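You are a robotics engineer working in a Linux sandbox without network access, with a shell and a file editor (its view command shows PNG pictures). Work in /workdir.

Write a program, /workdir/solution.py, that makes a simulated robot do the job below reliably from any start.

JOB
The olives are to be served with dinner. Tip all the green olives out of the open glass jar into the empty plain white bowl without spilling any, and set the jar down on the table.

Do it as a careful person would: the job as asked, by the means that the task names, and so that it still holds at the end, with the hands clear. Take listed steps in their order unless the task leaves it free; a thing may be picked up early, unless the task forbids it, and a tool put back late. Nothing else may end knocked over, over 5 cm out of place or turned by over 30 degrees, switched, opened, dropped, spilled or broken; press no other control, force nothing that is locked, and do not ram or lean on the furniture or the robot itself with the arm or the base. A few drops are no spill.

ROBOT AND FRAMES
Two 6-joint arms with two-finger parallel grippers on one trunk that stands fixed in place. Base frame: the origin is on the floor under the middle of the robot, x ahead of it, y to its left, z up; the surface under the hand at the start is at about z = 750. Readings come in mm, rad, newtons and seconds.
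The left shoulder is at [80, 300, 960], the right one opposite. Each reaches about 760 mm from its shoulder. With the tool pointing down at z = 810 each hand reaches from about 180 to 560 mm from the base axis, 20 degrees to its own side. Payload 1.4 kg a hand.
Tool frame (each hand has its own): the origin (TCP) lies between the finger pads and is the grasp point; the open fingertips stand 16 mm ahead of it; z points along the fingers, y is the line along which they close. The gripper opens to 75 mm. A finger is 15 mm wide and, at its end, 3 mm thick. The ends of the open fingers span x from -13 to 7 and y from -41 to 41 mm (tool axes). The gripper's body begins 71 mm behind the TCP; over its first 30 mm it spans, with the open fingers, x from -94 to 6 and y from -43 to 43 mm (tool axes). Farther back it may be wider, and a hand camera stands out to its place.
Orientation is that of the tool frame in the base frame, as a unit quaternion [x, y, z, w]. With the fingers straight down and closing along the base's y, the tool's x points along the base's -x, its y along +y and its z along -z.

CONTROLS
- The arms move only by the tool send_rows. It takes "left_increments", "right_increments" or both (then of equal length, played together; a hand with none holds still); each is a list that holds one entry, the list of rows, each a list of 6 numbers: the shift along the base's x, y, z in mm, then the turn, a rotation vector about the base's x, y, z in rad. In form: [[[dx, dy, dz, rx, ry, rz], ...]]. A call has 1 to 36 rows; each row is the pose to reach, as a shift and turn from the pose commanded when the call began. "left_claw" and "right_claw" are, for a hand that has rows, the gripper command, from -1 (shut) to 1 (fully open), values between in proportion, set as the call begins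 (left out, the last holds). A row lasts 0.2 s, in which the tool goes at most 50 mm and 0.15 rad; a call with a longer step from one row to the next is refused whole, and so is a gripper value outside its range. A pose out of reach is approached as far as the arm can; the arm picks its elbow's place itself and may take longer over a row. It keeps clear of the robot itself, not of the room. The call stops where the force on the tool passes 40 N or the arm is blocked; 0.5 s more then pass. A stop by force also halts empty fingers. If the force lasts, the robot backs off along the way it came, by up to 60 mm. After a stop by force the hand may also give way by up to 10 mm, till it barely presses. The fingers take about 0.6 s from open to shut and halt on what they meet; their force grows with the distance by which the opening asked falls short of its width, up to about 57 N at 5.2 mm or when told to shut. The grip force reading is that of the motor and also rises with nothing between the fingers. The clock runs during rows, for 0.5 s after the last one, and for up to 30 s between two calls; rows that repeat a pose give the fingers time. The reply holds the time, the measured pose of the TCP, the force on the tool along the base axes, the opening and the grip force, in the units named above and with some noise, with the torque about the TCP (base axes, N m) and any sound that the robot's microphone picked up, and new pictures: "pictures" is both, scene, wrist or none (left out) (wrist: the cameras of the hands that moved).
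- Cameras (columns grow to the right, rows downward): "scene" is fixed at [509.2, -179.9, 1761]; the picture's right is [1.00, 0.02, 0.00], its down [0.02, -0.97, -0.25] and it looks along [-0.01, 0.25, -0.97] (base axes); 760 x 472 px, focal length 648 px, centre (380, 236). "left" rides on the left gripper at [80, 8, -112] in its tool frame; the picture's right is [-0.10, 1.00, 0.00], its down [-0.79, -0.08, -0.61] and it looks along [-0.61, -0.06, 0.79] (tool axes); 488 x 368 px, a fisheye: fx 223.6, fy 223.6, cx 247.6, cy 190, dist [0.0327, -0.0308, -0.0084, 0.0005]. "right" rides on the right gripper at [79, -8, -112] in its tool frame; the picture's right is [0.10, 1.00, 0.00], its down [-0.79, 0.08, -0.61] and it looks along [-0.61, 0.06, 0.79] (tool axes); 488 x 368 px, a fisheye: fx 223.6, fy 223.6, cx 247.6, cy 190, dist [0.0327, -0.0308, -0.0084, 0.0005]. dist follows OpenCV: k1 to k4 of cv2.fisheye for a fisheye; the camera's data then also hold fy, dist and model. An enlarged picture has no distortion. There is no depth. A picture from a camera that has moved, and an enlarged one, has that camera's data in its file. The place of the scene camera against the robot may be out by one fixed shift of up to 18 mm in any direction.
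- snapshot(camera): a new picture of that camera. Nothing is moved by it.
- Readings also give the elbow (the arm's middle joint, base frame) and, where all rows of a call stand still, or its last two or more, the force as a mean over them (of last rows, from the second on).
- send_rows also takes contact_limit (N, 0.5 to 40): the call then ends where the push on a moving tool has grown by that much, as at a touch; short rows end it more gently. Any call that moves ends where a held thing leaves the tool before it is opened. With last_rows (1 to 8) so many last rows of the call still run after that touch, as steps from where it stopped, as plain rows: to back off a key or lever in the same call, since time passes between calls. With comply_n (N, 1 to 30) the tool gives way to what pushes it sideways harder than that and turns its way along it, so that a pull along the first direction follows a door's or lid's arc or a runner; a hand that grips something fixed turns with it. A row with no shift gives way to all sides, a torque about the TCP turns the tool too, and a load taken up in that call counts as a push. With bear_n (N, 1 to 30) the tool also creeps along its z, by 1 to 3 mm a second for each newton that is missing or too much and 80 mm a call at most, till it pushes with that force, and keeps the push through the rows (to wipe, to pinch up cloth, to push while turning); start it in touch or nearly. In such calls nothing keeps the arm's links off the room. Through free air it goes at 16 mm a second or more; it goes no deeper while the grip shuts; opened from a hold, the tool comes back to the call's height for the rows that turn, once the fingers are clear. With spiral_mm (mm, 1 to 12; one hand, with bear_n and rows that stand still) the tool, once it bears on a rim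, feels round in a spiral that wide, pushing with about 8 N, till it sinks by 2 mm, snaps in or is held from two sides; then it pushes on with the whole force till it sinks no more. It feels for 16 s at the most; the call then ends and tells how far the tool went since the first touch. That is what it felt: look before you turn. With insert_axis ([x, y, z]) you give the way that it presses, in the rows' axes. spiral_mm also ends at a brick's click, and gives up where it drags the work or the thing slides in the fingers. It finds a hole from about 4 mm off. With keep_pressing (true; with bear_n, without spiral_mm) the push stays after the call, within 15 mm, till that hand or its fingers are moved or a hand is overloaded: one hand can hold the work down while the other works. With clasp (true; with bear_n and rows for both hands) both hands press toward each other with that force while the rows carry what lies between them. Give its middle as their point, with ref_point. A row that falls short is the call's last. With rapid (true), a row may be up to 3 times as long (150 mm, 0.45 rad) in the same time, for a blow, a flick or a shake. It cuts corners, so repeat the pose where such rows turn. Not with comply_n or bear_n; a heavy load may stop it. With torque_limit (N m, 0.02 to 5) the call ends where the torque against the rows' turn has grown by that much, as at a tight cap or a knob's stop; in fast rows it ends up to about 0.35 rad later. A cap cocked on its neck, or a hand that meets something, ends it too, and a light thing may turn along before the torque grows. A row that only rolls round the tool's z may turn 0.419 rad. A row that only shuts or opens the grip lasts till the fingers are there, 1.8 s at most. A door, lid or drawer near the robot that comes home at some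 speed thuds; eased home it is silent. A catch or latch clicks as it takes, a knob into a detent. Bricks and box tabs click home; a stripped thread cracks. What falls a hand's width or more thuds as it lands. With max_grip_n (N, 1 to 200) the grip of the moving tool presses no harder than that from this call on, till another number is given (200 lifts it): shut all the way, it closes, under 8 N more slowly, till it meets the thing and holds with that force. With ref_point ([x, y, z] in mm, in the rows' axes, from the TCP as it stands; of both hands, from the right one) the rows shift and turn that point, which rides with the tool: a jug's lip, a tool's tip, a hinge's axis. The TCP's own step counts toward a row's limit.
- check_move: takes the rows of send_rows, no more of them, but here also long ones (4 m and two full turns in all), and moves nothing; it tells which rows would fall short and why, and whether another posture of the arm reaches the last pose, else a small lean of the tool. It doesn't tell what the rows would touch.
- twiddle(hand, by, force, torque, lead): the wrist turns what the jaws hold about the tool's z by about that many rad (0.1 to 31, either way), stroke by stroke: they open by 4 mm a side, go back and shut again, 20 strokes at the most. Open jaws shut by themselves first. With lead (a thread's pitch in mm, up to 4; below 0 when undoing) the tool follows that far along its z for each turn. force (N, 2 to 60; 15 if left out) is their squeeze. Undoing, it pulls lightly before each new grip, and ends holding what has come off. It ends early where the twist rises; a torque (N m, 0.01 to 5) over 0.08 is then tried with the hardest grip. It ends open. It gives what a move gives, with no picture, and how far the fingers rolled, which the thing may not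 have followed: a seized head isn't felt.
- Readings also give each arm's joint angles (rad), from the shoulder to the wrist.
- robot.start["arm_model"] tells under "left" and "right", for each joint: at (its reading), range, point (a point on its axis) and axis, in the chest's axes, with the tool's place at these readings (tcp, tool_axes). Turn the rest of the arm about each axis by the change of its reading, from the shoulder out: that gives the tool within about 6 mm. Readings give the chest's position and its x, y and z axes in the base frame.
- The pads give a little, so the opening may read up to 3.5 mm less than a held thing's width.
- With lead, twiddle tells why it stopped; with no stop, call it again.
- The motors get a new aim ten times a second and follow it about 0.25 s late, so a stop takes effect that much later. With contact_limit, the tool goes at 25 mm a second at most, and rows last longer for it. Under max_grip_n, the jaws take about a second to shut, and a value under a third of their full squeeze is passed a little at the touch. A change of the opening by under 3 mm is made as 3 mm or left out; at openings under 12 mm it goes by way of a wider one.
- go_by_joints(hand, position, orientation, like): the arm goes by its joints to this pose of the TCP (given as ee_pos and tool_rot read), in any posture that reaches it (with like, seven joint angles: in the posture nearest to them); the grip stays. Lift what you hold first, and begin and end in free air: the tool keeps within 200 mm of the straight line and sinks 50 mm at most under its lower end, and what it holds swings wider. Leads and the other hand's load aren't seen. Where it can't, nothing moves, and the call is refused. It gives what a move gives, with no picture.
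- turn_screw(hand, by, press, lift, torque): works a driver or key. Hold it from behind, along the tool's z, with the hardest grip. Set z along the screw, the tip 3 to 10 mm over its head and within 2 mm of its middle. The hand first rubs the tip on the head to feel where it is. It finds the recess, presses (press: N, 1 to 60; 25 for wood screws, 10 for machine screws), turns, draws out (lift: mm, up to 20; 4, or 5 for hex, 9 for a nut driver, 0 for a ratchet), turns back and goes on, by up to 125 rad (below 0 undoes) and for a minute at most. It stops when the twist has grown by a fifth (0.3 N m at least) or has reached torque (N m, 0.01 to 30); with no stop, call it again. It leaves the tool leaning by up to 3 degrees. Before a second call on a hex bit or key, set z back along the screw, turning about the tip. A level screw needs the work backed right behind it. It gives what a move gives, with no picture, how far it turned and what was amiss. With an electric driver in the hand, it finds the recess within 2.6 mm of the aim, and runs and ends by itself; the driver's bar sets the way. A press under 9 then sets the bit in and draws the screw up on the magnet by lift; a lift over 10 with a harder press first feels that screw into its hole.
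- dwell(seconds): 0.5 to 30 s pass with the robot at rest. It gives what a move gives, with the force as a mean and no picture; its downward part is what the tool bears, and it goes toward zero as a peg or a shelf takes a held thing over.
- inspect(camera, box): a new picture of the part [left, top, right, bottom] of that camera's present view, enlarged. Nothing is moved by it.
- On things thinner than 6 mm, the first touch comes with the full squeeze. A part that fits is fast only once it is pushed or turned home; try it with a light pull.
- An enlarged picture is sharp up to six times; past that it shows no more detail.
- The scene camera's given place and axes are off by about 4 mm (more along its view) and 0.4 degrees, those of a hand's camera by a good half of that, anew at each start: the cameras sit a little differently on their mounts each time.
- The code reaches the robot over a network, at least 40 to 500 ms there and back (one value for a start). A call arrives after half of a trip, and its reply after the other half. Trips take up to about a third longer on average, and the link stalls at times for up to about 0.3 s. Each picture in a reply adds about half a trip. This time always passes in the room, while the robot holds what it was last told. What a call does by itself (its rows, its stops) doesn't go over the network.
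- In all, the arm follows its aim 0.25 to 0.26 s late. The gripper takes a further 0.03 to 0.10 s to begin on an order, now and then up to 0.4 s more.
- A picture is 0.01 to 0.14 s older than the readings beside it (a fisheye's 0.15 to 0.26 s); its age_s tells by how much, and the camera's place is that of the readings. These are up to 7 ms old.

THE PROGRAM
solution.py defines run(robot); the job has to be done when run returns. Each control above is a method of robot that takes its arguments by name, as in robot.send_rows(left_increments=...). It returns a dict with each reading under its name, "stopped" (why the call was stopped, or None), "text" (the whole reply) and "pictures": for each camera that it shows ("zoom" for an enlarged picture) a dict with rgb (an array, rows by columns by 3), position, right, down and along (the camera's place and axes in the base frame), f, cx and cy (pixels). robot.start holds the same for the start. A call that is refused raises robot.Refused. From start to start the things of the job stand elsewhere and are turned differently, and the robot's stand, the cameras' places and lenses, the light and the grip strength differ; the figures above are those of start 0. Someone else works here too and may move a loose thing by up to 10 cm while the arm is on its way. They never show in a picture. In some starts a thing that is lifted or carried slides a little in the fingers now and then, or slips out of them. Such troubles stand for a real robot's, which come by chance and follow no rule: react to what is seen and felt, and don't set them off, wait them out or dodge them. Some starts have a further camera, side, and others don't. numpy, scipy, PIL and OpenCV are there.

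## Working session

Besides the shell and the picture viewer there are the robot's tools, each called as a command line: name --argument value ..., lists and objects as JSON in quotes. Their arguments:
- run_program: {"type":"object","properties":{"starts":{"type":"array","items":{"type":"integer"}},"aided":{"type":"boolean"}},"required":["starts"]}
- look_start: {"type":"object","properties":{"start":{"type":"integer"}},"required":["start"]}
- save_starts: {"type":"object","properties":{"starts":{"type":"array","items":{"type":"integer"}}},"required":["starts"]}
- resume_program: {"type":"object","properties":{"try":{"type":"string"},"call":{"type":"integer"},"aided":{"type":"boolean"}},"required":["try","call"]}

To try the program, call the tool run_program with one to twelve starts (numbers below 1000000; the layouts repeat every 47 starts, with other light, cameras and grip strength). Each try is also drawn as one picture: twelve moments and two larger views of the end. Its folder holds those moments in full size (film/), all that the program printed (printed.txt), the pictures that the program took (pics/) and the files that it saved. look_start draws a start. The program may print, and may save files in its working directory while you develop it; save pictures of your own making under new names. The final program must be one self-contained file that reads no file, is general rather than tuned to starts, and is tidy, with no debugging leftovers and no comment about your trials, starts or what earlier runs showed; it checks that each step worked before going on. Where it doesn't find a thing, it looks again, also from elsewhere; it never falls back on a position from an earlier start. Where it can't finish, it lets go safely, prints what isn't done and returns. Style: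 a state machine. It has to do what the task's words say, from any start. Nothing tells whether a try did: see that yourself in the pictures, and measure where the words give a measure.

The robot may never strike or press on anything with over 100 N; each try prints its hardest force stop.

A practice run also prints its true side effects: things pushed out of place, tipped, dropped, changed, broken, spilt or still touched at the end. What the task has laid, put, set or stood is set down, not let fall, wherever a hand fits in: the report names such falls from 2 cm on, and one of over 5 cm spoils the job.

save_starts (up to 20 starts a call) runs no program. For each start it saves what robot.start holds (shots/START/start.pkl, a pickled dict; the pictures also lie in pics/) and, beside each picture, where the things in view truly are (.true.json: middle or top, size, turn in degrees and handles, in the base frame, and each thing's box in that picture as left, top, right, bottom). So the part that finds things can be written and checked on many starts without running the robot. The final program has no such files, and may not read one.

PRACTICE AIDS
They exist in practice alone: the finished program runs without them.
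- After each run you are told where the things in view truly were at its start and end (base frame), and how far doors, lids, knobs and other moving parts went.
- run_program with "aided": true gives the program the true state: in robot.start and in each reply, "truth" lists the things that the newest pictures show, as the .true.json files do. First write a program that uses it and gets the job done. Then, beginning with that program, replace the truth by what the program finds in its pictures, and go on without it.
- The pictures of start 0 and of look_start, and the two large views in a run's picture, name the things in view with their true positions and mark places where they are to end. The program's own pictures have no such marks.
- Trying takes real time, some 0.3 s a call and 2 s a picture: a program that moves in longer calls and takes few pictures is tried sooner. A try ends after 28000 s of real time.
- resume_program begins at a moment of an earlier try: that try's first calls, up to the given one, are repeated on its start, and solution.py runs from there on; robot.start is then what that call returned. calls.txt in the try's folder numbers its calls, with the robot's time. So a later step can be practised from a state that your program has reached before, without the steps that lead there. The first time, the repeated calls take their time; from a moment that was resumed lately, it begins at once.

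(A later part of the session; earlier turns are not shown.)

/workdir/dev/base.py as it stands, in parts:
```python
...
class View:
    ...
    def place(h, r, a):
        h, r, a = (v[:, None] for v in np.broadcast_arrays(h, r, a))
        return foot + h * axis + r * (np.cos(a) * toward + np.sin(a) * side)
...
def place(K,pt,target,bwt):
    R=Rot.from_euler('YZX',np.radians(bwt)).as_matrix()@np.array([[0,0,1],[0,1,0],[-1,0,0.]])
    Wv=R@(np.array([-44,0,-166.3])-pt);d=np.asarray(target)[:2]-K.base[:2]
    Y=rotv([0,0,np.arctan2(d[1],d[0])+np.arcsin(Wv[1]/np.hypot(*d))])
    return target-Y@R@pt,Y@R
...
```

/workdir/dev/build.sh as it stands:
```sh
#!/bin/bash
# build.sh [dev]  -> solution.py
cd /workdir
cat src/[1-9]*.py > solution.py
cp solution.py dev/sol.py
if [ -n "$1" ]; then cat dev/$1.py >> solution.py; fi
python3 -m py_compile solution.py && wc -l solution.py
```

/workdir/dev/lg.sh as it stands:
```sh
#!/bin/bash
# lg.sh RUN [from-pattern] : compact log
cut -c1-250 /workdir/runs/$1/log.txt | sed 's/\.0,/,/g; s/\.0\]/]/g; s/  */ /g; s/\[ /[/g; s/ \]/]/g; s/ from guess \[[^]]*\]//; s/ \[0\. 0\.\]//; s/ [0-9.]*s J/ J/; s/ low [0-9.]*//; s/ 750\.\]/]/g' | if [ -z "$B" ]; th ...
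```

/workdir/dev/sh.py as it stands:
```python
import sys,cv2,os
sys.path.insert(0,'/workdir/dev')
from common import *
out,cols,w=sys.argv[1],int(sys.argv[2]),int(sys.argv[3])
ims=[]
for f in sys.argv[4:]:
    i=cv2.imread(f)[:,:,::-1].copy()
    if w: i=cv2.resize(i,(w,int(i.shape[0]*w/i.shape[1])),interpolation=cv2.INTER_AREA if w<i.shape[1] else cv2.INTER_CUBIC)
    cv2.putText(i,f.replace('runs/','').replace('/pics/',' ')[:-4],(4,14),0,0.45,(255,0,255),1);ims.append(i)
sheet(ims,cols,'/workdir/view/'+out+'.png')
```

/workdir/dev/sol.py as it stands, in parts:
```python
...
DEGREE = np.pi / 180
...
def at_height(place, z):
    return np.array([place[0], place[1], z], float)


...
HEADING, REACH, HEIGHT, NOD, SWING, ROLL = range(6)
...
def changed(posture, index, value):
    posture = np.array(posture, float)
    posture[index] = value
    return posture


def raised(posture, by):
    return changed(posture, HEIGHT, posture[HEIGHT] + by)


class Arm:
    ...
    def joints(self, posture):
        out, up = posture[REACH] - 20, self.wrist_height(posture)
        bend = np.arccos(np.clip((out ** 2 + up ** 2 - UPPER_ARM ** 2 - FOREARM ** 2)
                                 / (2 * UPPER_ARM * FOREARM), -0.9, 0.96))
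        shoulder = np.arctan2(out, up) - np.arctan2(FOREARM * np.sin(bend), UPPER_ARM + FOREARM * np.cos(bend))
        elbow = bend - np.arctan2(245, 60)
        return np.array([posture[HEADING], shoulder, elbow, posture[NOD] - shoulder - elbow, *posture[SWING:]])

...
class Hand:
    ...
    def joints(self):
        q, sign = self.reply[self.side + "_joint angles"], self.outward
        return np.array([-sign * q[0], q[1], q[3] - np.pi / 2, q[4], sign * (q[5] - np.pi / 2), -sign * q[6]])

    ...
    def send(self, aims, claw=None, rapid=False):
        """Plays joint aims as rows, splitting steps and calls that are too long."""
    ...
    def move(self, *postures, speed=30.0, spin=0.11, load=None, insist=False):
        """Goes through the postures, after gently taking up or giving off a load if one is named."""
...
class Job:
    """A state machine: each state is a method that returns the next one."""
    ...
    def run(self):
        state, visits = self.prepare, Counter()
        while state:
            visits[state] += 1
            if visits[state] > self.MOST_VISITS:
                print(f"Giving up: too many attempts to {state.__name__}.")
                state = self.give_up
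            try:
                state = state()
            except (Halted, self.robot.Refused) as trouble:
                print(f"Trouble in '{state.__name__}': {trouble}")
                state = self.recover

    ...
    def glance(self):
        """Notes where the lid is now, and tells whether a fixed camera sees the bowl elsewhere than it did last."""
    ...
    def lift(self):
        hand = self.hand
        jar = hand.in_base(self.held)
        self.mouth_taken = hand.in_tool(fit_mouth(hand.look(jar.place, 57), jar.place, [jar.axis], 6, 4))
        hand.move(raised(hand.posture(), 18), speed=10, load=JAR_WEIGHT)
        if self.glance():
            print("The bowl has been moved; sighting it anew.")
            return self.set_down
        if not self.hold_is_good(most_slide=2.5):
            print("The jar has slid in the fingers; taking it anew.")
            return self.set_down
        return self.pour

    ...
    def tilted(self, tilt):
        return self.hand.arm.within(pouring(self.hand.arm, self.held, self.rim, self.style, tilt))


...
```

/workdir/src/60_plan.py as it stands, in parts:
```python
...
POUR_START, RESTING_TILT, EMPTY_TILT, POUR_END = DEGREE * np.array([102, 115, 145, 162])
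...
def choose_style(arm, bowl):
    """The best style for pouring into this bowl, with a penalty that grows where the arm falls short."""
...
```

View /workdir/runs/045_start45/film.png

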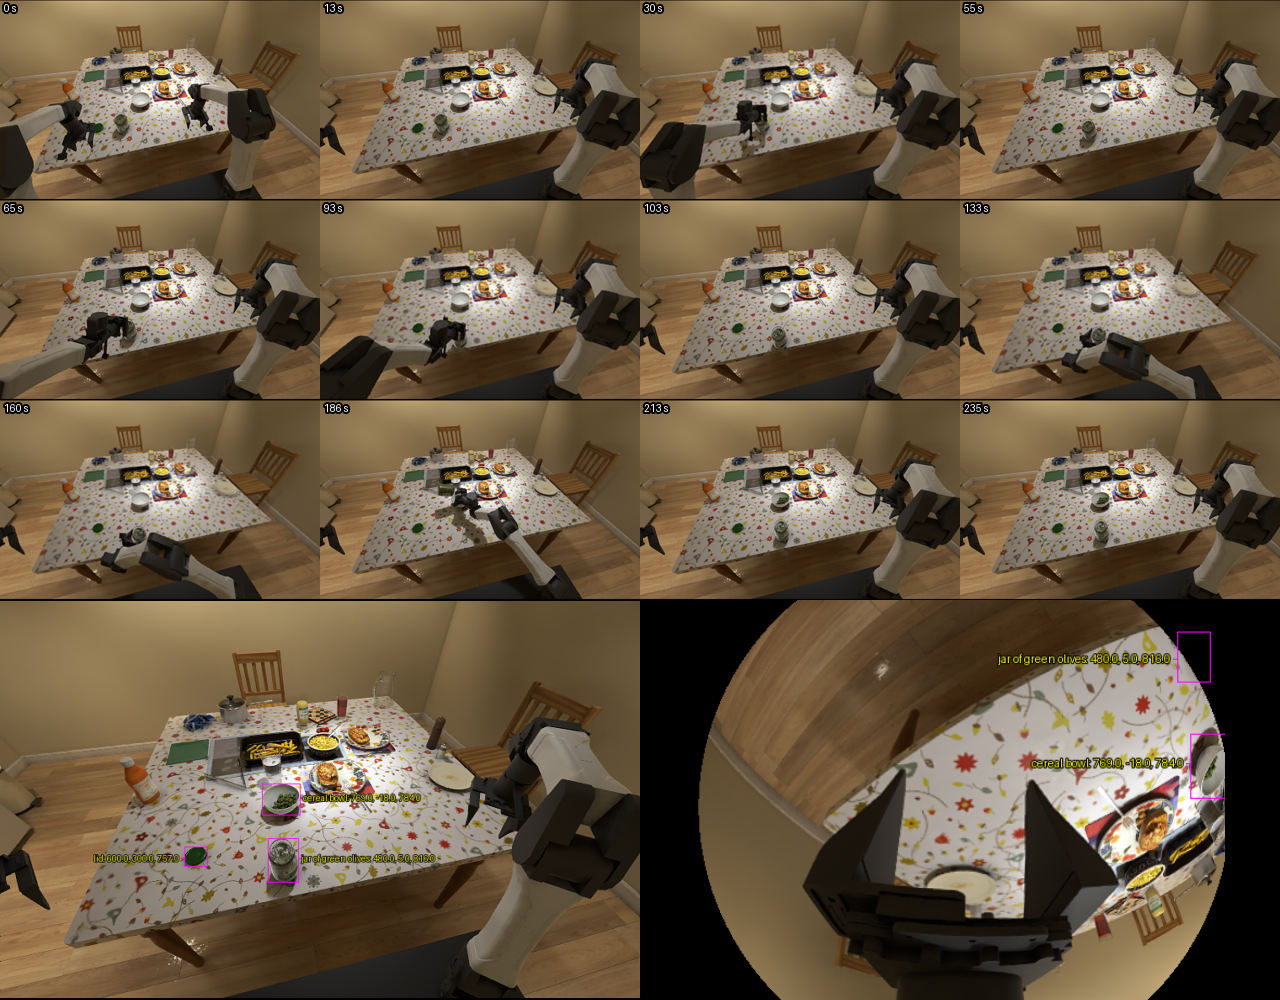

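View /workdir/runs/045_start38/film.png

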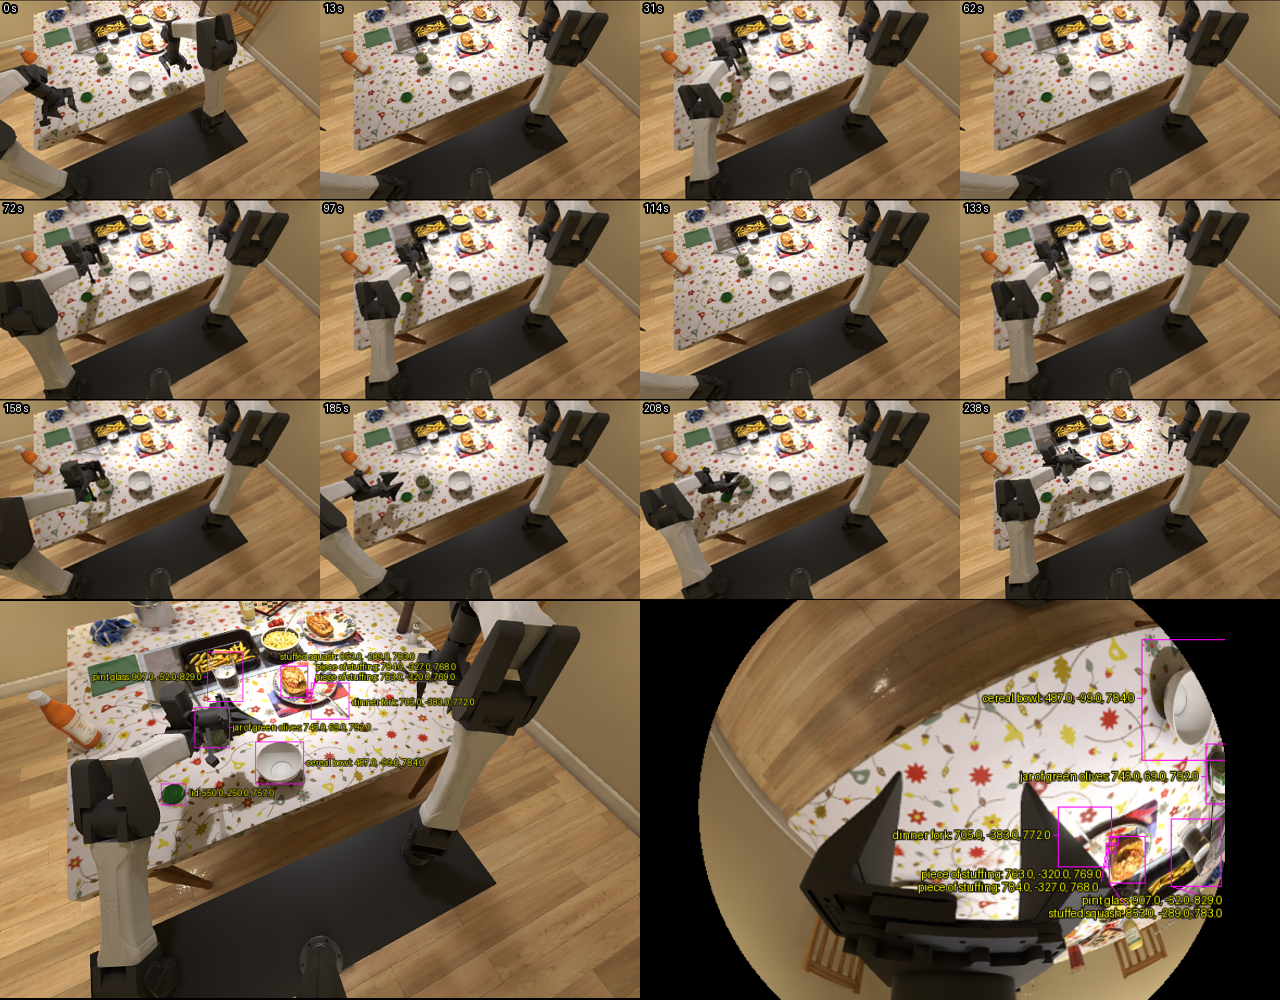

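```bash
cd /workdir; dev/lg.sh 045_start38 '== descend' | grep -vE "find_|== (survey|plan|withdraw)" | cut -c1-175 | grep -E -B2 -A2 "fingers -1"; for r in runs/045_* runs/043_* runs/042_*; do echo $r $(grep "fingers -1" $r/log.txt | awk '$4>50{printf "%s/%s ", $4,$5}') $(grep -E "Trouble|slid" $r/printed.txt | sed 's/Trouble in//; s/stopped in//; s/(.*//; s/The jar has//; s/in the fingers.*//'); done
```

```text
 #23 move t 44.3 n 5 [749.5 68.1 882.4] err [0.2 -0.6 -1.4] wr [16.5 0.6 -2.7] sag 0.015 W 0.0 gap 75.1 J[744, 75, 816] tilt 0
 #24 fit_jar q 0.40 [746.6 69.6 895.2] [-2. 0.5] off [-1.5 0. 4.5] lean [-0.9 1.4 2.4] J[744, 75, 816] tilt 0
 #25 fingers -1 65.5 54.2 [749.8 69.8 882.7] J[744, 74, 817] tilt 0
== fetch #25 left jar [742. 74.] bowl [484. -98.] lid [542. 248.] 
 #26 move t 51.4 n 21 [700.1 74.2 980.9] err [140.7 -27.8 76.5] wr [5.2 -0.5 -2.2] sag 0.001 W 0.0 gap 0.0 J[733, 71, 816] tilt 0
--
 #46 move t 93.2 n 5 [737.2 63.4 881.6] err [-0.4 -0.1 -1.4] wr [16.4 -0.2 -0.8] sag 0.014 W 0.0 gap 75.1 J[733, 71, 816] tilt 0
 #47 fit_jar q 0.44 [731.1 65.6 895.2] [-4.3 1.1] off [-1.3 -0.1 1.1] lean [-0.4 -0.8 1.1] J[733, 71, 816] tilt 0
 #48 fingers -1 66.1 53.9 [737.9 64.5 882.] J[733, 70, 817] tilt 0
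== fetch #48 left jar [736. 70.] bowl [484. -98.] lid [544. 248.] 
 #49 move t 100.7 n 21 [694.7 70.5 983.1] err [141.6 -30.6 79.5] wr [3.9 -0.3 -0.2] sag 0.002 W 0.0 gap 0.0 J[721, 73, 816] tilt 0
--
== grasp #67 left jar [724. 72.] bowl [482. -98.] lid [542. 248.] 
 #68 fit_jar q 0.45 [719.5 73.8 893.] [-5.2 2.1] off [-1.5 -0.1 1.4] lean [-0.4 -1.7 0.9] J[721, 73, 816] tilt 0
 #69 fingers -1 64.4 54.4 [728.3 71.2 883.3] J[721, 73, 817] tilt 0
== fetch #69 left jar [724. 72.] bowl [482. -98.] lid [542. 248.] 
 #70 move t 146.9 n 21 [556.6 107.2 901.9] err [2.8 0.1 0.9] wr [19.8 -0.2 -1.1] sag 0.167 W 6.4 gap 63.2 J[549, 111, 832] tilt 0
--
 #75 move t 163.9 n 23 [337. 498.8 1009.8] err [2. 6.1 -0.2] wr [88.9 0.5 0.7] sag 0.012 W 0.0 gap 75.1 J[552, 110, 816] tilt 0
== sight_bowl #78 left jar [556. 118.] bowl [482. -98.] lid [544. 248.] 
 #79 fingers -1 0.0 42.2 [336.8 499. 1009.8] J[552, 110, 816] tilt 0
 #80 move t 175.0 n 28 [469.7 -22.3 983.6] err [-1.9 -1.1 0.8] wr [0.6 -77.9 -103.4] sag 0.020 W 0.0 gap 0.0 J[552, 110, 816] tilt 0
 #81 fit_bowl q 0.63 [479.7 -99.9 822.8] [-0.8 0.4] J[552, 110, 816] tilt 0
--
== grasp #91 left jar [556. 118.] bowl [482. -98.] lid [544. 248.] 
 #92 fit_mouth q 0.53 [548.7 113.3 891.7] [1. 1.4] off [0.1 -0.5 -0.4] lean [-0.2 0.7 -0.6] J[552, 110, 816] tilt 0
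 #93 fingers -1 64.6 54.6 [549.3 120.6 891.7] J[552, 110, 816] tilt 0
== seat #93 left jar [556. 118.] bowl [482. -98.] lid [544. 248.] 
 #94 move t 203.8 n 15 [550.2 122.5 892.1] err [0.9 1.9 0.4] wr [83.4 -75.7 -97.8] sag 0.025 W 0.0 gap 64.3 J[553, 110, 816] tilt 0
--
 #107 move t 225.9 n 5 [549.1 118.2 892.5] err [0.9 0.2 -0.9] wr [81.1 -73.1 -101.6] sag 0.015 W 0.0 gap 75.1 J[552, 108, 816] tilt 0
 #108 fit_mouth q 0.55 [548.9 109.4 891.3] [0.3 2.] off [0.2 0.4 1.3] lean [0.5 3.8 1.8] J[552, 108, 816] tilt 0
 #109 fingers -1 63.5 54.9 [549. 118.4 893.1] J[552, 108, 817] tilt 0
== lift #109 left jar [556. 118.] bowl [482. -98.] lid [544. 248.] 
 #110 fit_mouth q 0.45 [547.3 111.2 894.1] [3.2 0.5] off [1.9 2. -0.8] lean [-0.2 2.6 -0.6] J[552, 108, 817] tilt 0
runs/045_start1 66.5/55.3 63.8/55.1 64.8/54.6 63.6/54.8 'fetch': row 14
runs/045_start14 62.4/50.0 64.7/50.9 63.0/50.8
runs/045_start21 63.3/56.8 64.5/56.3 63.3/57.4
runs/045_start24 64.3/53.1 63.0/52.8 63.1/53.1 slid
runs/045_start27 63.6/51.4 64.4/52.3 63.3/52.1
runs/045_start38 65.5/54.2 66.1/53.9 64.4/54.4 64.6/54.6 63.5/54.9 'fetch': row 12 'fetch': row 12 'pour': row 6
runs/045_start4 62.9/50.6 63.2/51.0
runs/045_start45 62.7/48.1 63.2/50.0 64.9/49.7 63.2/50.2 'fetch': row 16
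runs/043_start11 63.2/53.9
runs/043_start2 62.9/54.7 63.6/55.0 62.9/54.4 'lift': row 12
runs/043_start3 64.8/55.1 63.3/55.1
runs/043_start30 63.1/51.6
runs/043_start36 63.7/56.7 63.0/57.0
runs/043_start43 63.3/51.1 63.8/51.2 63.8/51.3 63.1/51.1 'pour': row 5
runs/043_start8 63.2/57.3 63.6/57.7 64.0/57.6 63.2/57.7 slid 'grasp': the fingers closed on nothing
runs/042_start0 63.6/56.9 64.7/57.3 63.2/57.0 'pour': row 8
runs/042_start1 63.8/54.5 68.4/54.6 65.0/54.9 63.1/54.8 'fetch': row 17
runs/042_start2 62.9/55.0
runs/042_start25 64.7/54.2 63.0/53.7
runs/042_start30 63.3/51.6 'bring_back': row 10
runs/042_start36 63.7/57.2 63.4/56.0 'carry': row 25
runs/042_start4 65.0/50.7 67.1/50.7 65.0/51.6 63.2/50.5
runs/042_start43 63.3/51.2
runs/042_start5 63.4/56.0 64.8/55.7 63.0/56.3
runs/042_start8 63.2/57.0 'carry': row 16
```

```bash
cd /workdir; ls runs/045_start45/film runs/045_start45/pics | tr '\n' ' ' | sed 's/[0-9a-z_]*\.json //g'; tail -28 runs/045_start45/calls.txt | cut -c1-100
```

```text
runs/045_start45/film: 00_0s.png 01_13s.png 02_30s.png 03_55s.png 04_65s.png 05_93s.png 06_103s.png 07_133s.png 08_160s.png 09_186s.png 10_213s.png 11_235s.png  runs/045_start45/pics: 000_left.png 000_right.png 000_scene.png 000_side.png 001_zoom.png 005_zoom.png 009_scene.png 010_scene.png 011_side.png 014_zoom.png 015_scene.png 016_side.png 018_zoom.png 021_zoom.png 023_zoom.png 034_scene.png 035_scene.png 036_side.png 039_zoom.png 040_scene.png 041_side.png 043_zoom.png 046_zoom.png 048_zoom.png 060_scene.png 061_scene.png 062_side.png 066_zoom.png 070_zoom.png 071_scene.png 072_side.png 074_zoom.png 077_zoom.png 079_zoom.png 084_zoom.png 087_zoom.png 090_zoom.png 092_zoom.png 094_zoom.png 097_zoom.png 099_scene.png 100_side.png 101_zoom.png 107_zoom.png 108_scene.png 109_side.png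 111_zoom.png 117_zoom.png 121_scene.png 122_scene.png 123_side.png 126_zoom.png 130_scene.png 79 164.6 s send_rows
80 165.0 s snapshot
81 165.5 s snapshot
82 166.2 s inspect
83 174.2 s send_rows
84 177.6 s send_rows
85 185.1 s send_rows
86 185.5 s inspect
87 186.5 s snapshot
88 187.0 s snapshot
89 190.7 s send_rows
90 191.1 s inspect
91 194.4 s send_rows
92 196.9 s send_rows
93 199.0 s send_rows
94 201.8 s send_rows
95 202.2 s inspect
96 211.0 s send_rows
97 212.5 s send_rows
98 212.9 s snapshot
99 213.7 s snapshot
100 214.2 s snapshot
101 222.8 s send_rows
102 223.9 s send_rows
103 224.2 s inspect
104 233.3 s send_rows
105 234.6 s send_rows
106 234.9 s snapshot
```

```bash
cd /workdir; P=runs/045_start45/pics; python3 dev/sh.py a 2 900 $P/108_scene.png $P/130_scene.png $P/109_side.png $P/123_side.png;  python3 dev/sh.py b 3 600 $P/107_zoom.png $P/111_zoom.png $P/126_zoom.png $P/070_zoom.png runs/045_start14/pics/$(ls runs/045_start14/pics | grep zoom.png | tail -3 | head -1) runs/045_start14/pics/$(ls runs/045_start14/pics | grep zoom.png | tail -1)
```

```text
(no output)
```

View /workdir/view/a.png

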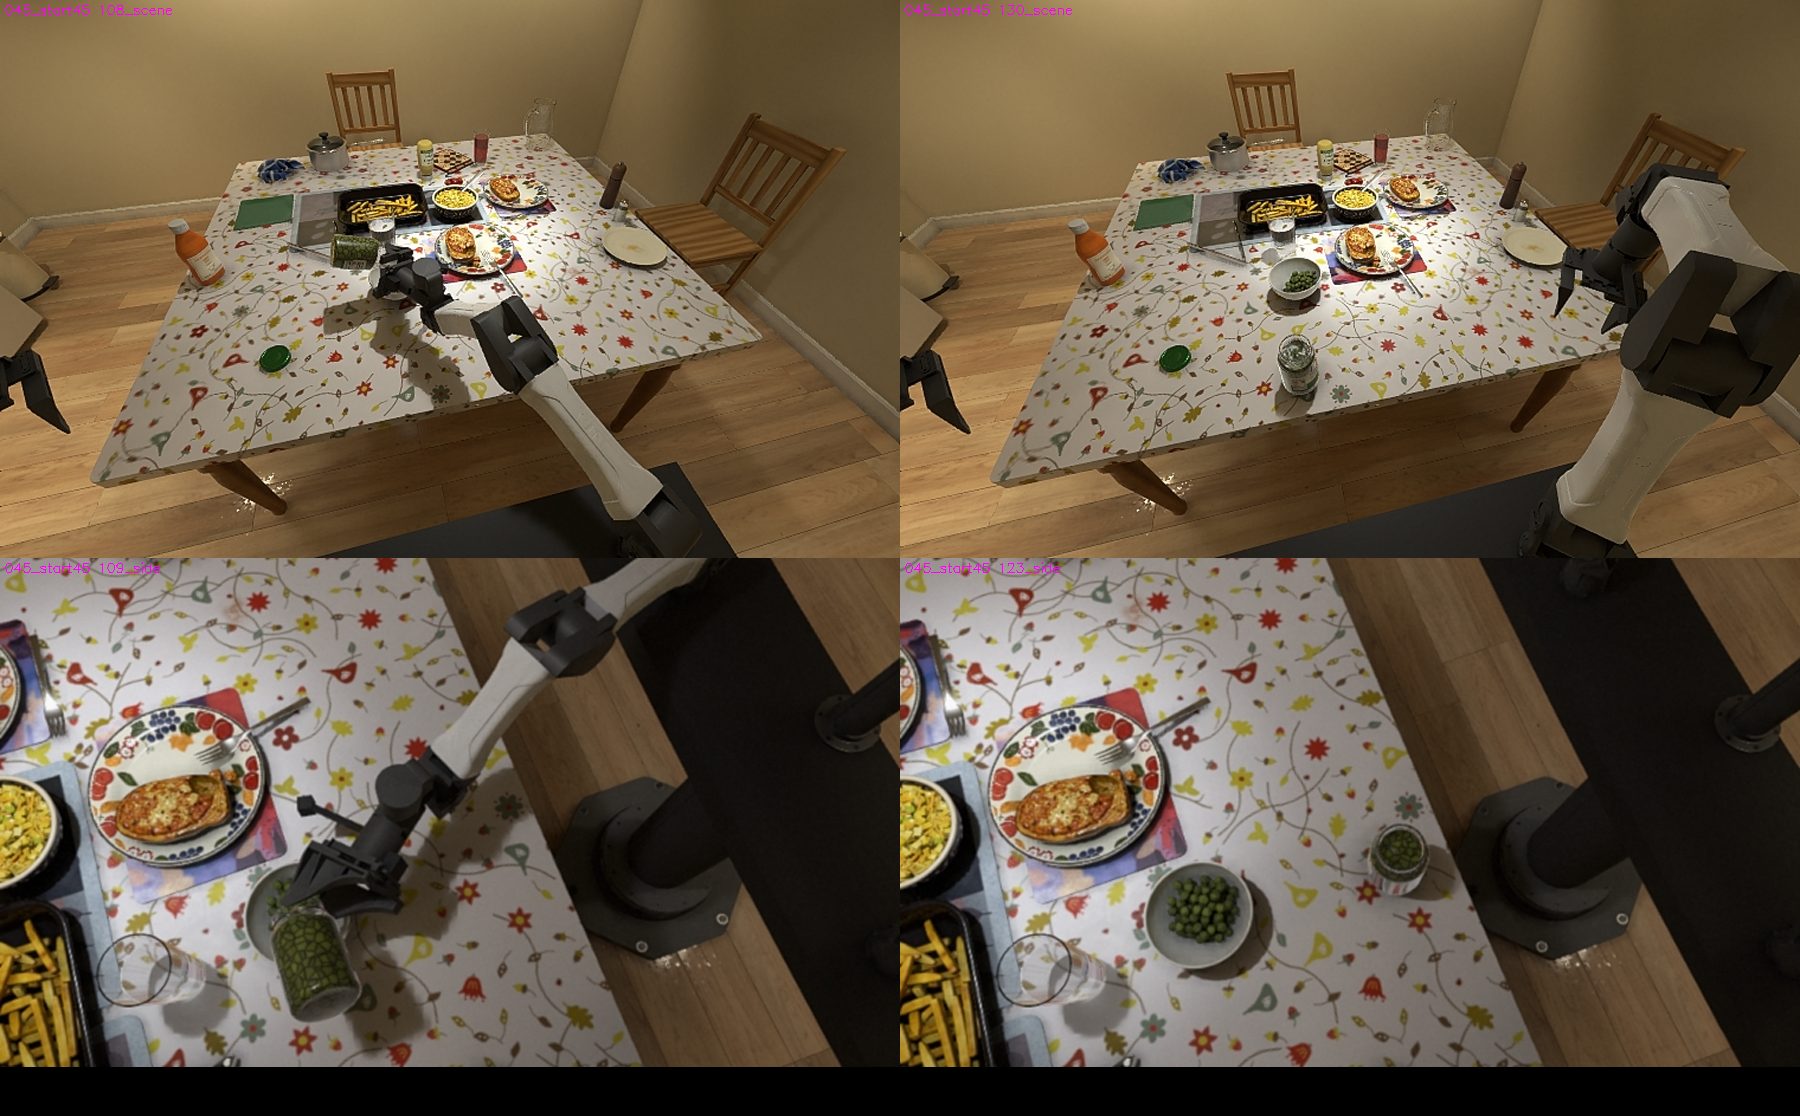

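View /workdir/view/b.png

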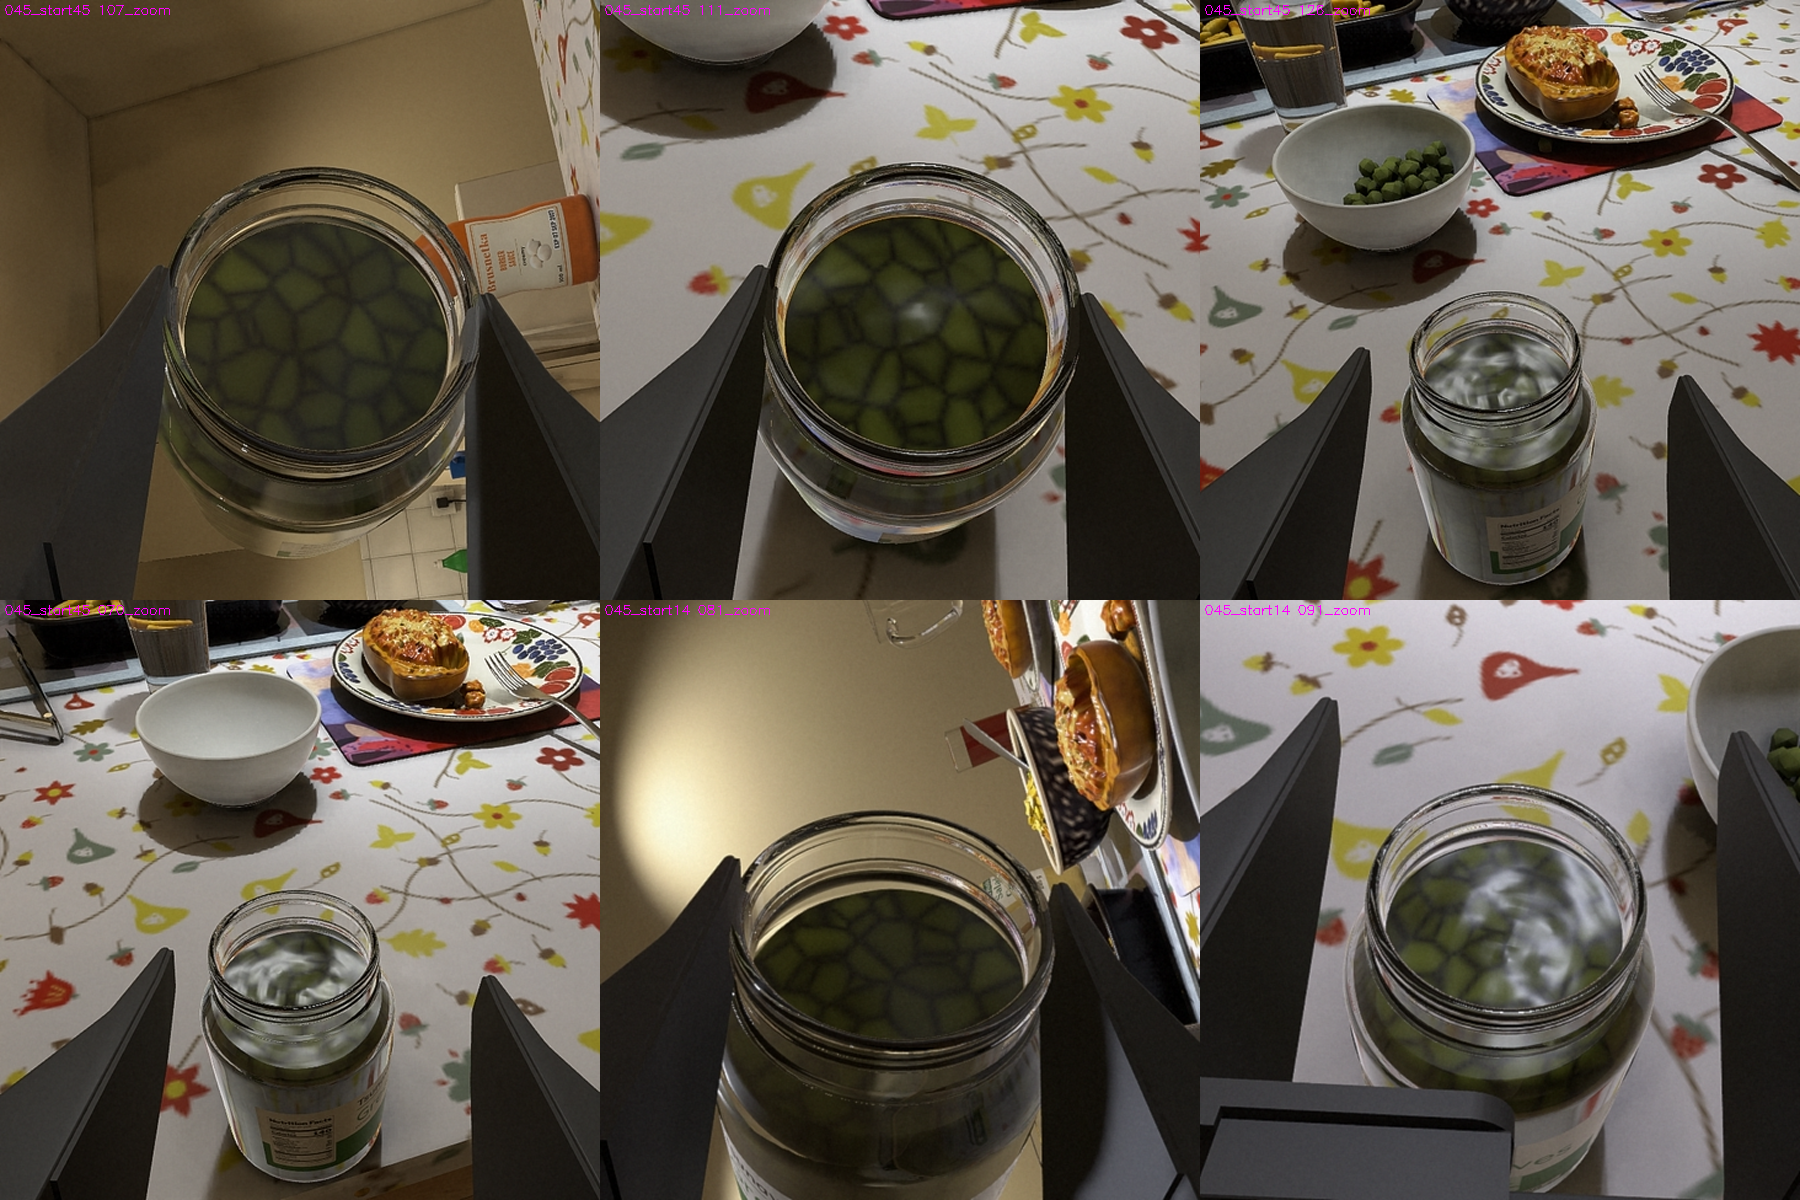

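```bash
cd /workdir; cat dev/x11.py > dev/x12.py; cat >> dev/x12.py <<'E'
_bb = Job.bring_back
def bring_back(self):
    if not self.poured: return _bb(self)
    h = self.hand; self.glance()
    print("test from call", self.robot.n)
    self.rim = self.rim._replace(place=at_height(self.spot, self.rim.place[2] + 20)); self.style = choose_style(h.arm, self.spot)
    h.move(self.tilted(RESTING_TILT)); top = self.tilted(170 * DEGREE); h.move(top)
    for k in range(2):
        h.move(*[changed(top, ROLL, top[ROLL] + a) for a in (0.6, -0.6) * 3], top, speed=80, spin=0.36)
    h.send([h.aim + h.arm.joints(raised(top, z)) - h.arm.joints(top) for z in (50, 50, 0, 0) * 4], rapid=True)
    self.robot.dwell(seconds=2)
Job.bring_back = bring_back
E
dev/build.sh x12
```

```text
1275 solution.py
```

run_program --starts '[6,7,9,12,15,17,18,19,20,22,23,26]' --aided true

```text
start 6: the program ran to its end; ended at 259 s after 128 calls; force stops 0; side effects: pickle jar tipped; pickle jar is still touched; picture: runs/046_start6/film.png
truly, at the start (base frame, mm): jar of green olives middle [598.0, 49.0, 816.0], turned 60.0 degrees; cereal bowl middle [634.0, -247.0, 784.0], turned 90.0 degrees; lid middle [600.0, 200.0, 757.0], turned -90.0 degrees; dinner fork middle [755.0, -433.0, 772.0], turned 19.0 degrees; piece of stuffing middle [813.0, -370.0, 769.0], turned -51.0 degrees
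truly, at the end (base frame, mm): jar of green olives middle [536.0, -15.0, 966.0], turned -105.0 degrees; cereal bowl middle [634.0, -247.0, 784.0], turned 89.0 degrees; lid middle [600.0, 200.0, 757.0], turned -90.0 degrees
truly, parts that move: tongs arm turns from 0 (shut) to 44 (open) degrees: -0 at the start, -0 to -0 on the way, -0 at the end
Trouble in 'fetch': stopped in row 13 (left hand): the held thing left the tool; the commanded pose is now the measured one
Trouble in 'pour': stopped in row 5 (right hand): the held thing left the tool; the commanded pose is now the measured one
Trouble in 'fetch': stopped in row 12 (left hand): the held thing left the tool; the commanded pose is now the measured one
test from call 122

start 7: the program ran to its end; ended at 147 s after 64 calls; force stops 0; side effects: pickle jar tipped; pickle jar is still touched; picture: runs/046_start7/film.png
truly, at the start (base frame, mm): jar of green olives middle [647.0, 96.0, 816.0], turned 162.0 degrees; cereal bowl middle [562.0, -171.0, 784.0], turned -31.0 degrees; lid middle [550.0, 300.0, 757.0], turned -90.0 degrees; dinner fork middle [705.0, -333.0, 772.0], turned 19.0 degrees; piece of stuffing middle [763.0, -270.0, 769.0], turned -51.0 degrees; piece of stuffing middle [784.0, -277.0, 768.0], turned -90.0 degrees
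truly, at the end (base frame, mm): jar of green olives middle [510.0, -5.0, 969.0], turned 174.0 degrees; cereal bowl middle [562.0, -171.0, 784.0], turned -31.0 degrees; lid middle [550.0, 300.0, 757.0], turned -90.0 degrees; piece of stuffing middle [763.0, -270.0, 769.0], turned -51.0 degrees; dinner fork middle [705.0, -333.0, 772.0], turned 19.0 degrees; pint glass middle [907.0, -2.0, 829.0], turned -90.0 degrees; piece of stuffing middle [784.0, -277.0, 768.0], turned -90.0 degrees
truly, parts that move: tongs arm turns from 0 (shut) to 44 (open) degrees: -0 at the start, -0 to -0 on the way, -0 at the end
test from call 58

start 9: the program ran to its end; ended at 129 s after 63 calls; force stops 0; side effects: pickle jar tipped; pickle jar is still touched; picture: runs/046_start9/film.png
truly, at the start (base frame, mm): jar of green olives middle [636.0, 129.0, 816.0], turned -30.0 degrees; cereal bowl middle [519.0, -104.0, 784.0], turned -79.0 degrees; lid middle [550.0, 300.0, 757.0], turned -90.0 degrees; dinner fork middle [705.0, -333.0, 772.0], turned 19.0 degrees; piece of stuffing middle [763.0, -270.0, 769.0], turned -51.0 degrees; piece of stuffing middle [784.0, -277.0, 768.0], turned -90.0 degrees
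truly, at the end (base frame, mm): jar of green olives middle [446.0, 42.0, 965.0], turned 0.0 degrees; cereal bowl middle [519.0, -104.0, 784.0], turned -79.0 degrees; lid middle [550.0, 300.0, 757.0], turned -90.0 degrees
truly, parts that move: tongs arm turns from 0 (shut) to 44 (open) degrees: -0 at the start, -0 to -0 on the way, -0 at the end
test from call 57

start 12: the program ran to its end; ended at 163 s after 80 calls; force stops 0; side effects: pickle jar tipped; pickle jar is still touched; picture: runs/046_start12/film.png
truly, at the start (base frame, mm): jar of green olives middle [682.0, 105.0, 816.0], turned -156.0 degrees; cereal bowl middle [538.0, -99.0, 784.0], turned -127.0 degrees; lid middle [600.0, 250.0, 757.0], turned -90.0 degrees; dinner fork middle [755.0, -383.0, 772.0], turned 19.0 degrees; piece of stuffing middle [813.0, -320.0, 769.0], turned -51.0 degrees
truly, at the end (base frame, mm): jar of green olives middle [461.0, 50.0, 966.0], turned 118.0 degrees; cereal bowl middle [538.0, -99.0, 784.0], turned -127.0 degrees; lid middle [600.0, 250.0, 757.0], turned -90.0 degrees
truly, parts that move: tongs arm turns from 0 (shut) to 44 (open) degrees: -0 at the start, -0 to -0 on the way, -0 at the end
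test from call 74

start 15: the program ran to its end; ended at 130 s after 64 calls; force stops 0; side effects: pickle jar tipped; pickle jar is still touched; picture: runs/046_start15/film.png
truly, at the start (base frame, mm): jar of green olives middle [628.0, 61.0, 816.0], turned 130.0 degrees; cereal bowl middle [511.0, -141.0, 784.0], turned -128.0 degrees; lid middle [550.0, 200.0, 757.0], turned -90.0 degrees; dinner fork middle [705.0, -433.0, 772.0], turned 19.0 degrees; piece of stuffing middle [763.0, -370.0, 769.0], turned -51.0 degrees; piece of stuffing middle [784.0, -377.0, 768.0], turned -90.0 degrees
truly, at the end (base frame, mm): jar of green olives middle [467.0, 25.0, 966.0], turned -152.0 degrees; cereal bowl middle [511.0, -141.0, 784.0], turned -128.0 degrees; lid middle [550.0, 200.0, 757.0], turned -90.0 degrees
truly, parts that move: tongs arm turns from 0 (shut) to 44 (open) degrees: -0 at the start, -0 to -0 on the way, -0 at the end
test from call 58

start 17: the program ran to its end; ended at 133 s after 58 calls; force stops 0; side effects: pickle jar tipped; pickle jar is still touched; picture: runs/046_start17/film.png
truly, at the start (base frame, mm): jar of green olives middle [712.0, 118.0, 816.0], turned 151.0 degrees; cereal bowl middle [607.0, -143.0, 784.0], turned -102.0 degrees; lid middle [550.0, 300.0, 757.0], turned -90.0 degrees; dinner fork middle [705.0, -333.0, 772.0], turned 19.0 degrees; piece of stuffing middle [763.0, -270.0, 769.0], turned -51.0 degrees; piece of stuffing middle [784.0, -277.0, 768.0], turned -90.0 degrees
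truly, at the end (base frame, mm): jar of green olives middle [505.0, -36.0, 956.0], turned 172.0 degrees; cereal bowl middle [607.0, -143.0, 784.0], turned -102.0 degrees; lid middle [550.0, 300.0, 757.0], turned -90.0 degrees; piece of stuffing middle [763.0, -270.0, 769.0], turned -51.0 degrees; dinner fork middle [705.0, -333.0, 772.0], turned 19.0 degrees; piece of stuffing middle [784.0, -277.0, 768.0], turned -90.0 degrees
truly, parts that move: tongs arm turns from 0 (shut) to 44 (open) degrees: -0 at the start, -0 to -0 on the way, -0 at the end
test from call 52

start 18: the program ran to its end; ended at 108 s after 62 calls; force stops 0; side effects: pickle jar tipped; spilled 9 ml or g; spilled 9 ml, and the words allow no drop; something was spilt; picture: runs/046_start18/film.png
truly, at the start (base frame, mm): jar of green olives middle [596.0, 125.0, 816.0], turned 74.0 degrees; cereal bowl middle [419.0, -86.0, 784.0], turned -166.0 degrees; lid middle [500.0, 250.0, 757.0], turned -90.0 degrees; dinner fork middle [655.0, -383.0, 772.0], turned 19.0 degrees; piece of stuffing middle [713.0, -320.0, 769.0], turned -51.0 degrees; piece of stuffing middle [734.0, -327.0, 768.0], turned -90.0 degrees; place mat middle [781.0, -326.0, 752.0], turned -90.0 degrees; dinner plate middle [790.0, -334.0, 765.0], turned -90.0 degrees; stuffed squash middle [803.0, -289.0, 783.0]
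truly, at the end (base frame, mm): jar of green olives middle [707.0, -130.0, 792.0], turned -133.0 degrees; cereal bowl middle [419.0, -86.0, 784.0], turned -166.0 degrees; piece of stuffing middle [713.0, -320.0, 769.0], turned -51.0 degrees; lid middle [500.0, 250.0, 757.0], turned -90.0 degrees; dinner fork middle [655.0, -383.0, 772.0], turned 19.0 degrees; piece of stuffing middle [734.0, -327.0, 768.0], turned -90.0 degrees; pint glass middle [857.0, -52.0, 829.0], turned -90.0 degrees; stuffed squash middle [803.0, -289.0, 783.0]; place mat middle [781.0, -326.0, 752.0], turned -90.0 degrees
truly, parts that move: burger sauce bottle flip lid turns from 0 (shut) to 150 (open) degrees: -0 at the start, -0 to -0 on the way, -0 at the end; tongs arm turns from 0 (shut) to 44 (open) degrees: -0 at the start, -0 to -0 on the way, -0 at the end
The jar has slid in the fingers; taking it anew.
Trouble in 'pour': stopped in row 8 (left hand): the held thing left the tool; the commanded pose is now the measured one

start 19: the program ran to its end; ended at 247 s after 111 calls; force stops 0; side effects: pickle jar tipped; pickle jar is still touched; picture: runs/046_start19/film.png
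truly, at the start (base frame, mm): jar of green olives middle [708.0, 153.0, 816.0], turned -91.0 degrees; cereal bowl middle [660.0, -115.0, 784.0], turned 78.0 degrees; lid middle [550.0, 200.0, 757.0], turned -90.0 degrees; dinner fork middle [705.0, -433.0, 772.0], turned 19.0 degrees; piece of stuffing middle [763.0, -370.0, 769.0], turned -51.0 degrees; piece of stuffing middle [784.0, -377.0, 768.0], turned -90.0 degrees
truly, at the end (base frame, mm): jar of green olives middle [484.0, -16.0, 971.0], turned 54.0 degrees; cereal bowl middle [660.0, -115.0, 784.0], turned 78.0 degrees; lid middle [550.0, 200.0, 757.0], turned -90.0 degrees
truly, parts that move: burger sauce bottle flip lid turns from 0 (shut) to 150 (open) degrees: -0 at the start, -0 to -0 on the way, -0 at the end; tongs arm turns from 0 (shut) to 44 (open) degrees: -0 at the start, -0 to -0 on the way, -0 at the end
The jar has slid in the fingers; taking it anew.
test from call 105

start 20: the program ran to its end; ended at 158 s after 73 calls; force stops 0; side effects: pickle jar tipped; pickle jar is still touched; picture: runs/046_start20/film.png
truly, at the start (base frame, mm): jar of green olives middle [684.0, 143.0, 816.0], turned 129.0 degrees; cereal bowl middle [589.0, -110.0, 784.0], turned -105.0 degrees; lid middle [550.0, 300.0, 757.0], turned -90.0 degrees; dinner fork middle [705.0, -333.0, 772.0], turned 19.0 degrees; piece of stuffing middle [763.0, -270.0, 769.0], turned -51.0 degrees; piece of stuffing middle [784.0, -277.0, 768.0], turned -90.0 degrees
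truly, at the end (base frame, mm): jar of green olives middle [481.0, 19.0, 967.0], turned -153.0 degrees; cereal bowl middle [589.0, -110.0, 784.0], turned -105.0 degrees; lid middle [550.0, 300.0, 757.0], turned -90.0 degrees
truly, parts that move: tongs arm turns from 0 (shut) to 44 (open) degrees: -0 at the start, -0 to -0 on the way, -0 at the end; burger sauce bottle flip lid turns from 0 (shut) to 150 (open) degrees: -0 at the start, -0 to -0 on the way, -0 at the end
test from call 67

start 22: the program ran to its end; ended at 140 s after 66 calls; force stops 0; side effects: pickle jar tipped; pickle jar is still touched; picture: runs/046_start22/film.png
truly, at the start (base frame, mm): jar of green olives middle [715.0, 105.0, 816.0], turned -57.0 degrees; cereal bowl middle [514.0, -111.0, 784.0], turned -108.0 degrees; lid middle [550.0, 250.0, 757.0], turned -90.0 degrees; dinner fork middle [705.0, -383.0, 772.0], turned 19.0 degrees; piece of stuffing middle [763.0, -320.0, 769.0], turned -51.0 degrees; piece of stuffing middle [784.0, -327.0, 768.0], turned -90.0 degrees
truly, at the end (base frame, mm): jar of green olives middle [463.0, 56.0, 957.0], turned 36.0 degrees; cereal bowl middle [514.0, -111.0, 784.0], turned -108.0 degrees; lid middle [550.0, 250.0, 757.0], turned -90.0 degrees
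truly, parts that move: tongs arm turns from 0 (shut) to 44 (open) degrees: -0 at the start, -0 to -0 on the way, -0 at the end; burger sauce bottle flip lid turns from 0 (shut) to 150 (open) degrees: -0 at the start, -0 to -0 on the way, -0 at the end
test from call 60

start 23: the program ran to its end; ended at 192 s after 100 calls; force stops 0; side effects: pickle jar tipped; pickle jar is still touched; picture: runs/046_start23/film.png
truly, at the start (base frame, mm): jar of green olives middle [542.0, 20.0, 816.0], turned -65.0 degrees; cereal bowl middle [526.0, -160.0, 784.0], turned 118.0 degrees; lid middle [500.0, 250.0, 757.0], turned -90.0 degrees; dinner fork middle [655.0, -383.0, 772.0], turned 19.0 degrees; piece of stuffing middle [713.0, -320.0, 769.0], turned -51.0 degrees; piece of stuffing middle [734.0, -327.0, 768.0], turned -90.0 degrees; place mat middle [781.0, -326.0, 752.0], turned -90.0 degrees; dinner plate middle [790.0, -334.0, 765.0], turned -90.0 degrees; stuffed squash middle [803.0, -289.0, 783.0]
truly, at the end (base frame, mm): jar of green olives middle [523.0, -34.0, 954.0], turned 20.0 degrees; cereal bowl middle [526.0, -160.0, 784.0], turned 118.0 degrees; lid middle [500.0, 250.0, 757.0], turned -90.0 degrees; pint glass middle [857.0, -52.0, 829.0], turned -90.0 degrees; piece of stuffing middle [713.0, -320.0, 769.0], turned -51.0 degrees; piece of stuffing middle [734.0, -327.0, 768.0], turned -90.0 degrees; dinner fork middle [655.0, -383.0, 772.0], turned 19.0 degrees; stuffed squash middle [803.0, -289.0, 783.0]
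truly, parts that move: tongs arm turns from 0 (shut) to 44 (open) degrees: -0 at the start, -0 to -0 on the way, -0 at the end
Trouble in 'grasp': the fingers closed on nothing
test from call 94

start 26: the program ran to its end; ended at 162 s after 87 calls; force stops 0; side effects: pickle jar tipped; pickle jar is still touched; picture: runs/046_start26/film.png
truly, at the start (base frame, mm): jar of green olives middle [595.0, 22.0, 816.0], turned 12.0 degrees; cereal bowl middle [567.0, -279.0, 784.0], turned 178.0 degrees; lid middle [550.0, 200.0, 757.0], turned -90.0 degrees; dinner fork middle [705.0, -433.0, 772.0], turned 19.0 degrees; piece of stuffing middle [763.0, -370.0, 769.0], turned -51.0 degrees; piece of stuffing middle [784.0, -377.0, 768.0], turned -90.0 degrees
truly, at the end (base frame, mm): jar of green olives middle [535.0, -59.0, 935.0], turned -83.0 degrees; cereal bowl middle [567.0, -279.0, 784.0], turned 178.0 degrees; lid middle [550.0, 200.0, 757.0], turned -90.0 degrees; pint glass middle [907.0, -102.0, 829.0], turned -90.0 degrees
truly, parts that move: tongs arm turns from 0 (shut) to 44 (open) degrees: -0 at the start, -0 to -0 on the way, -0 at the end
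test from call 81
```

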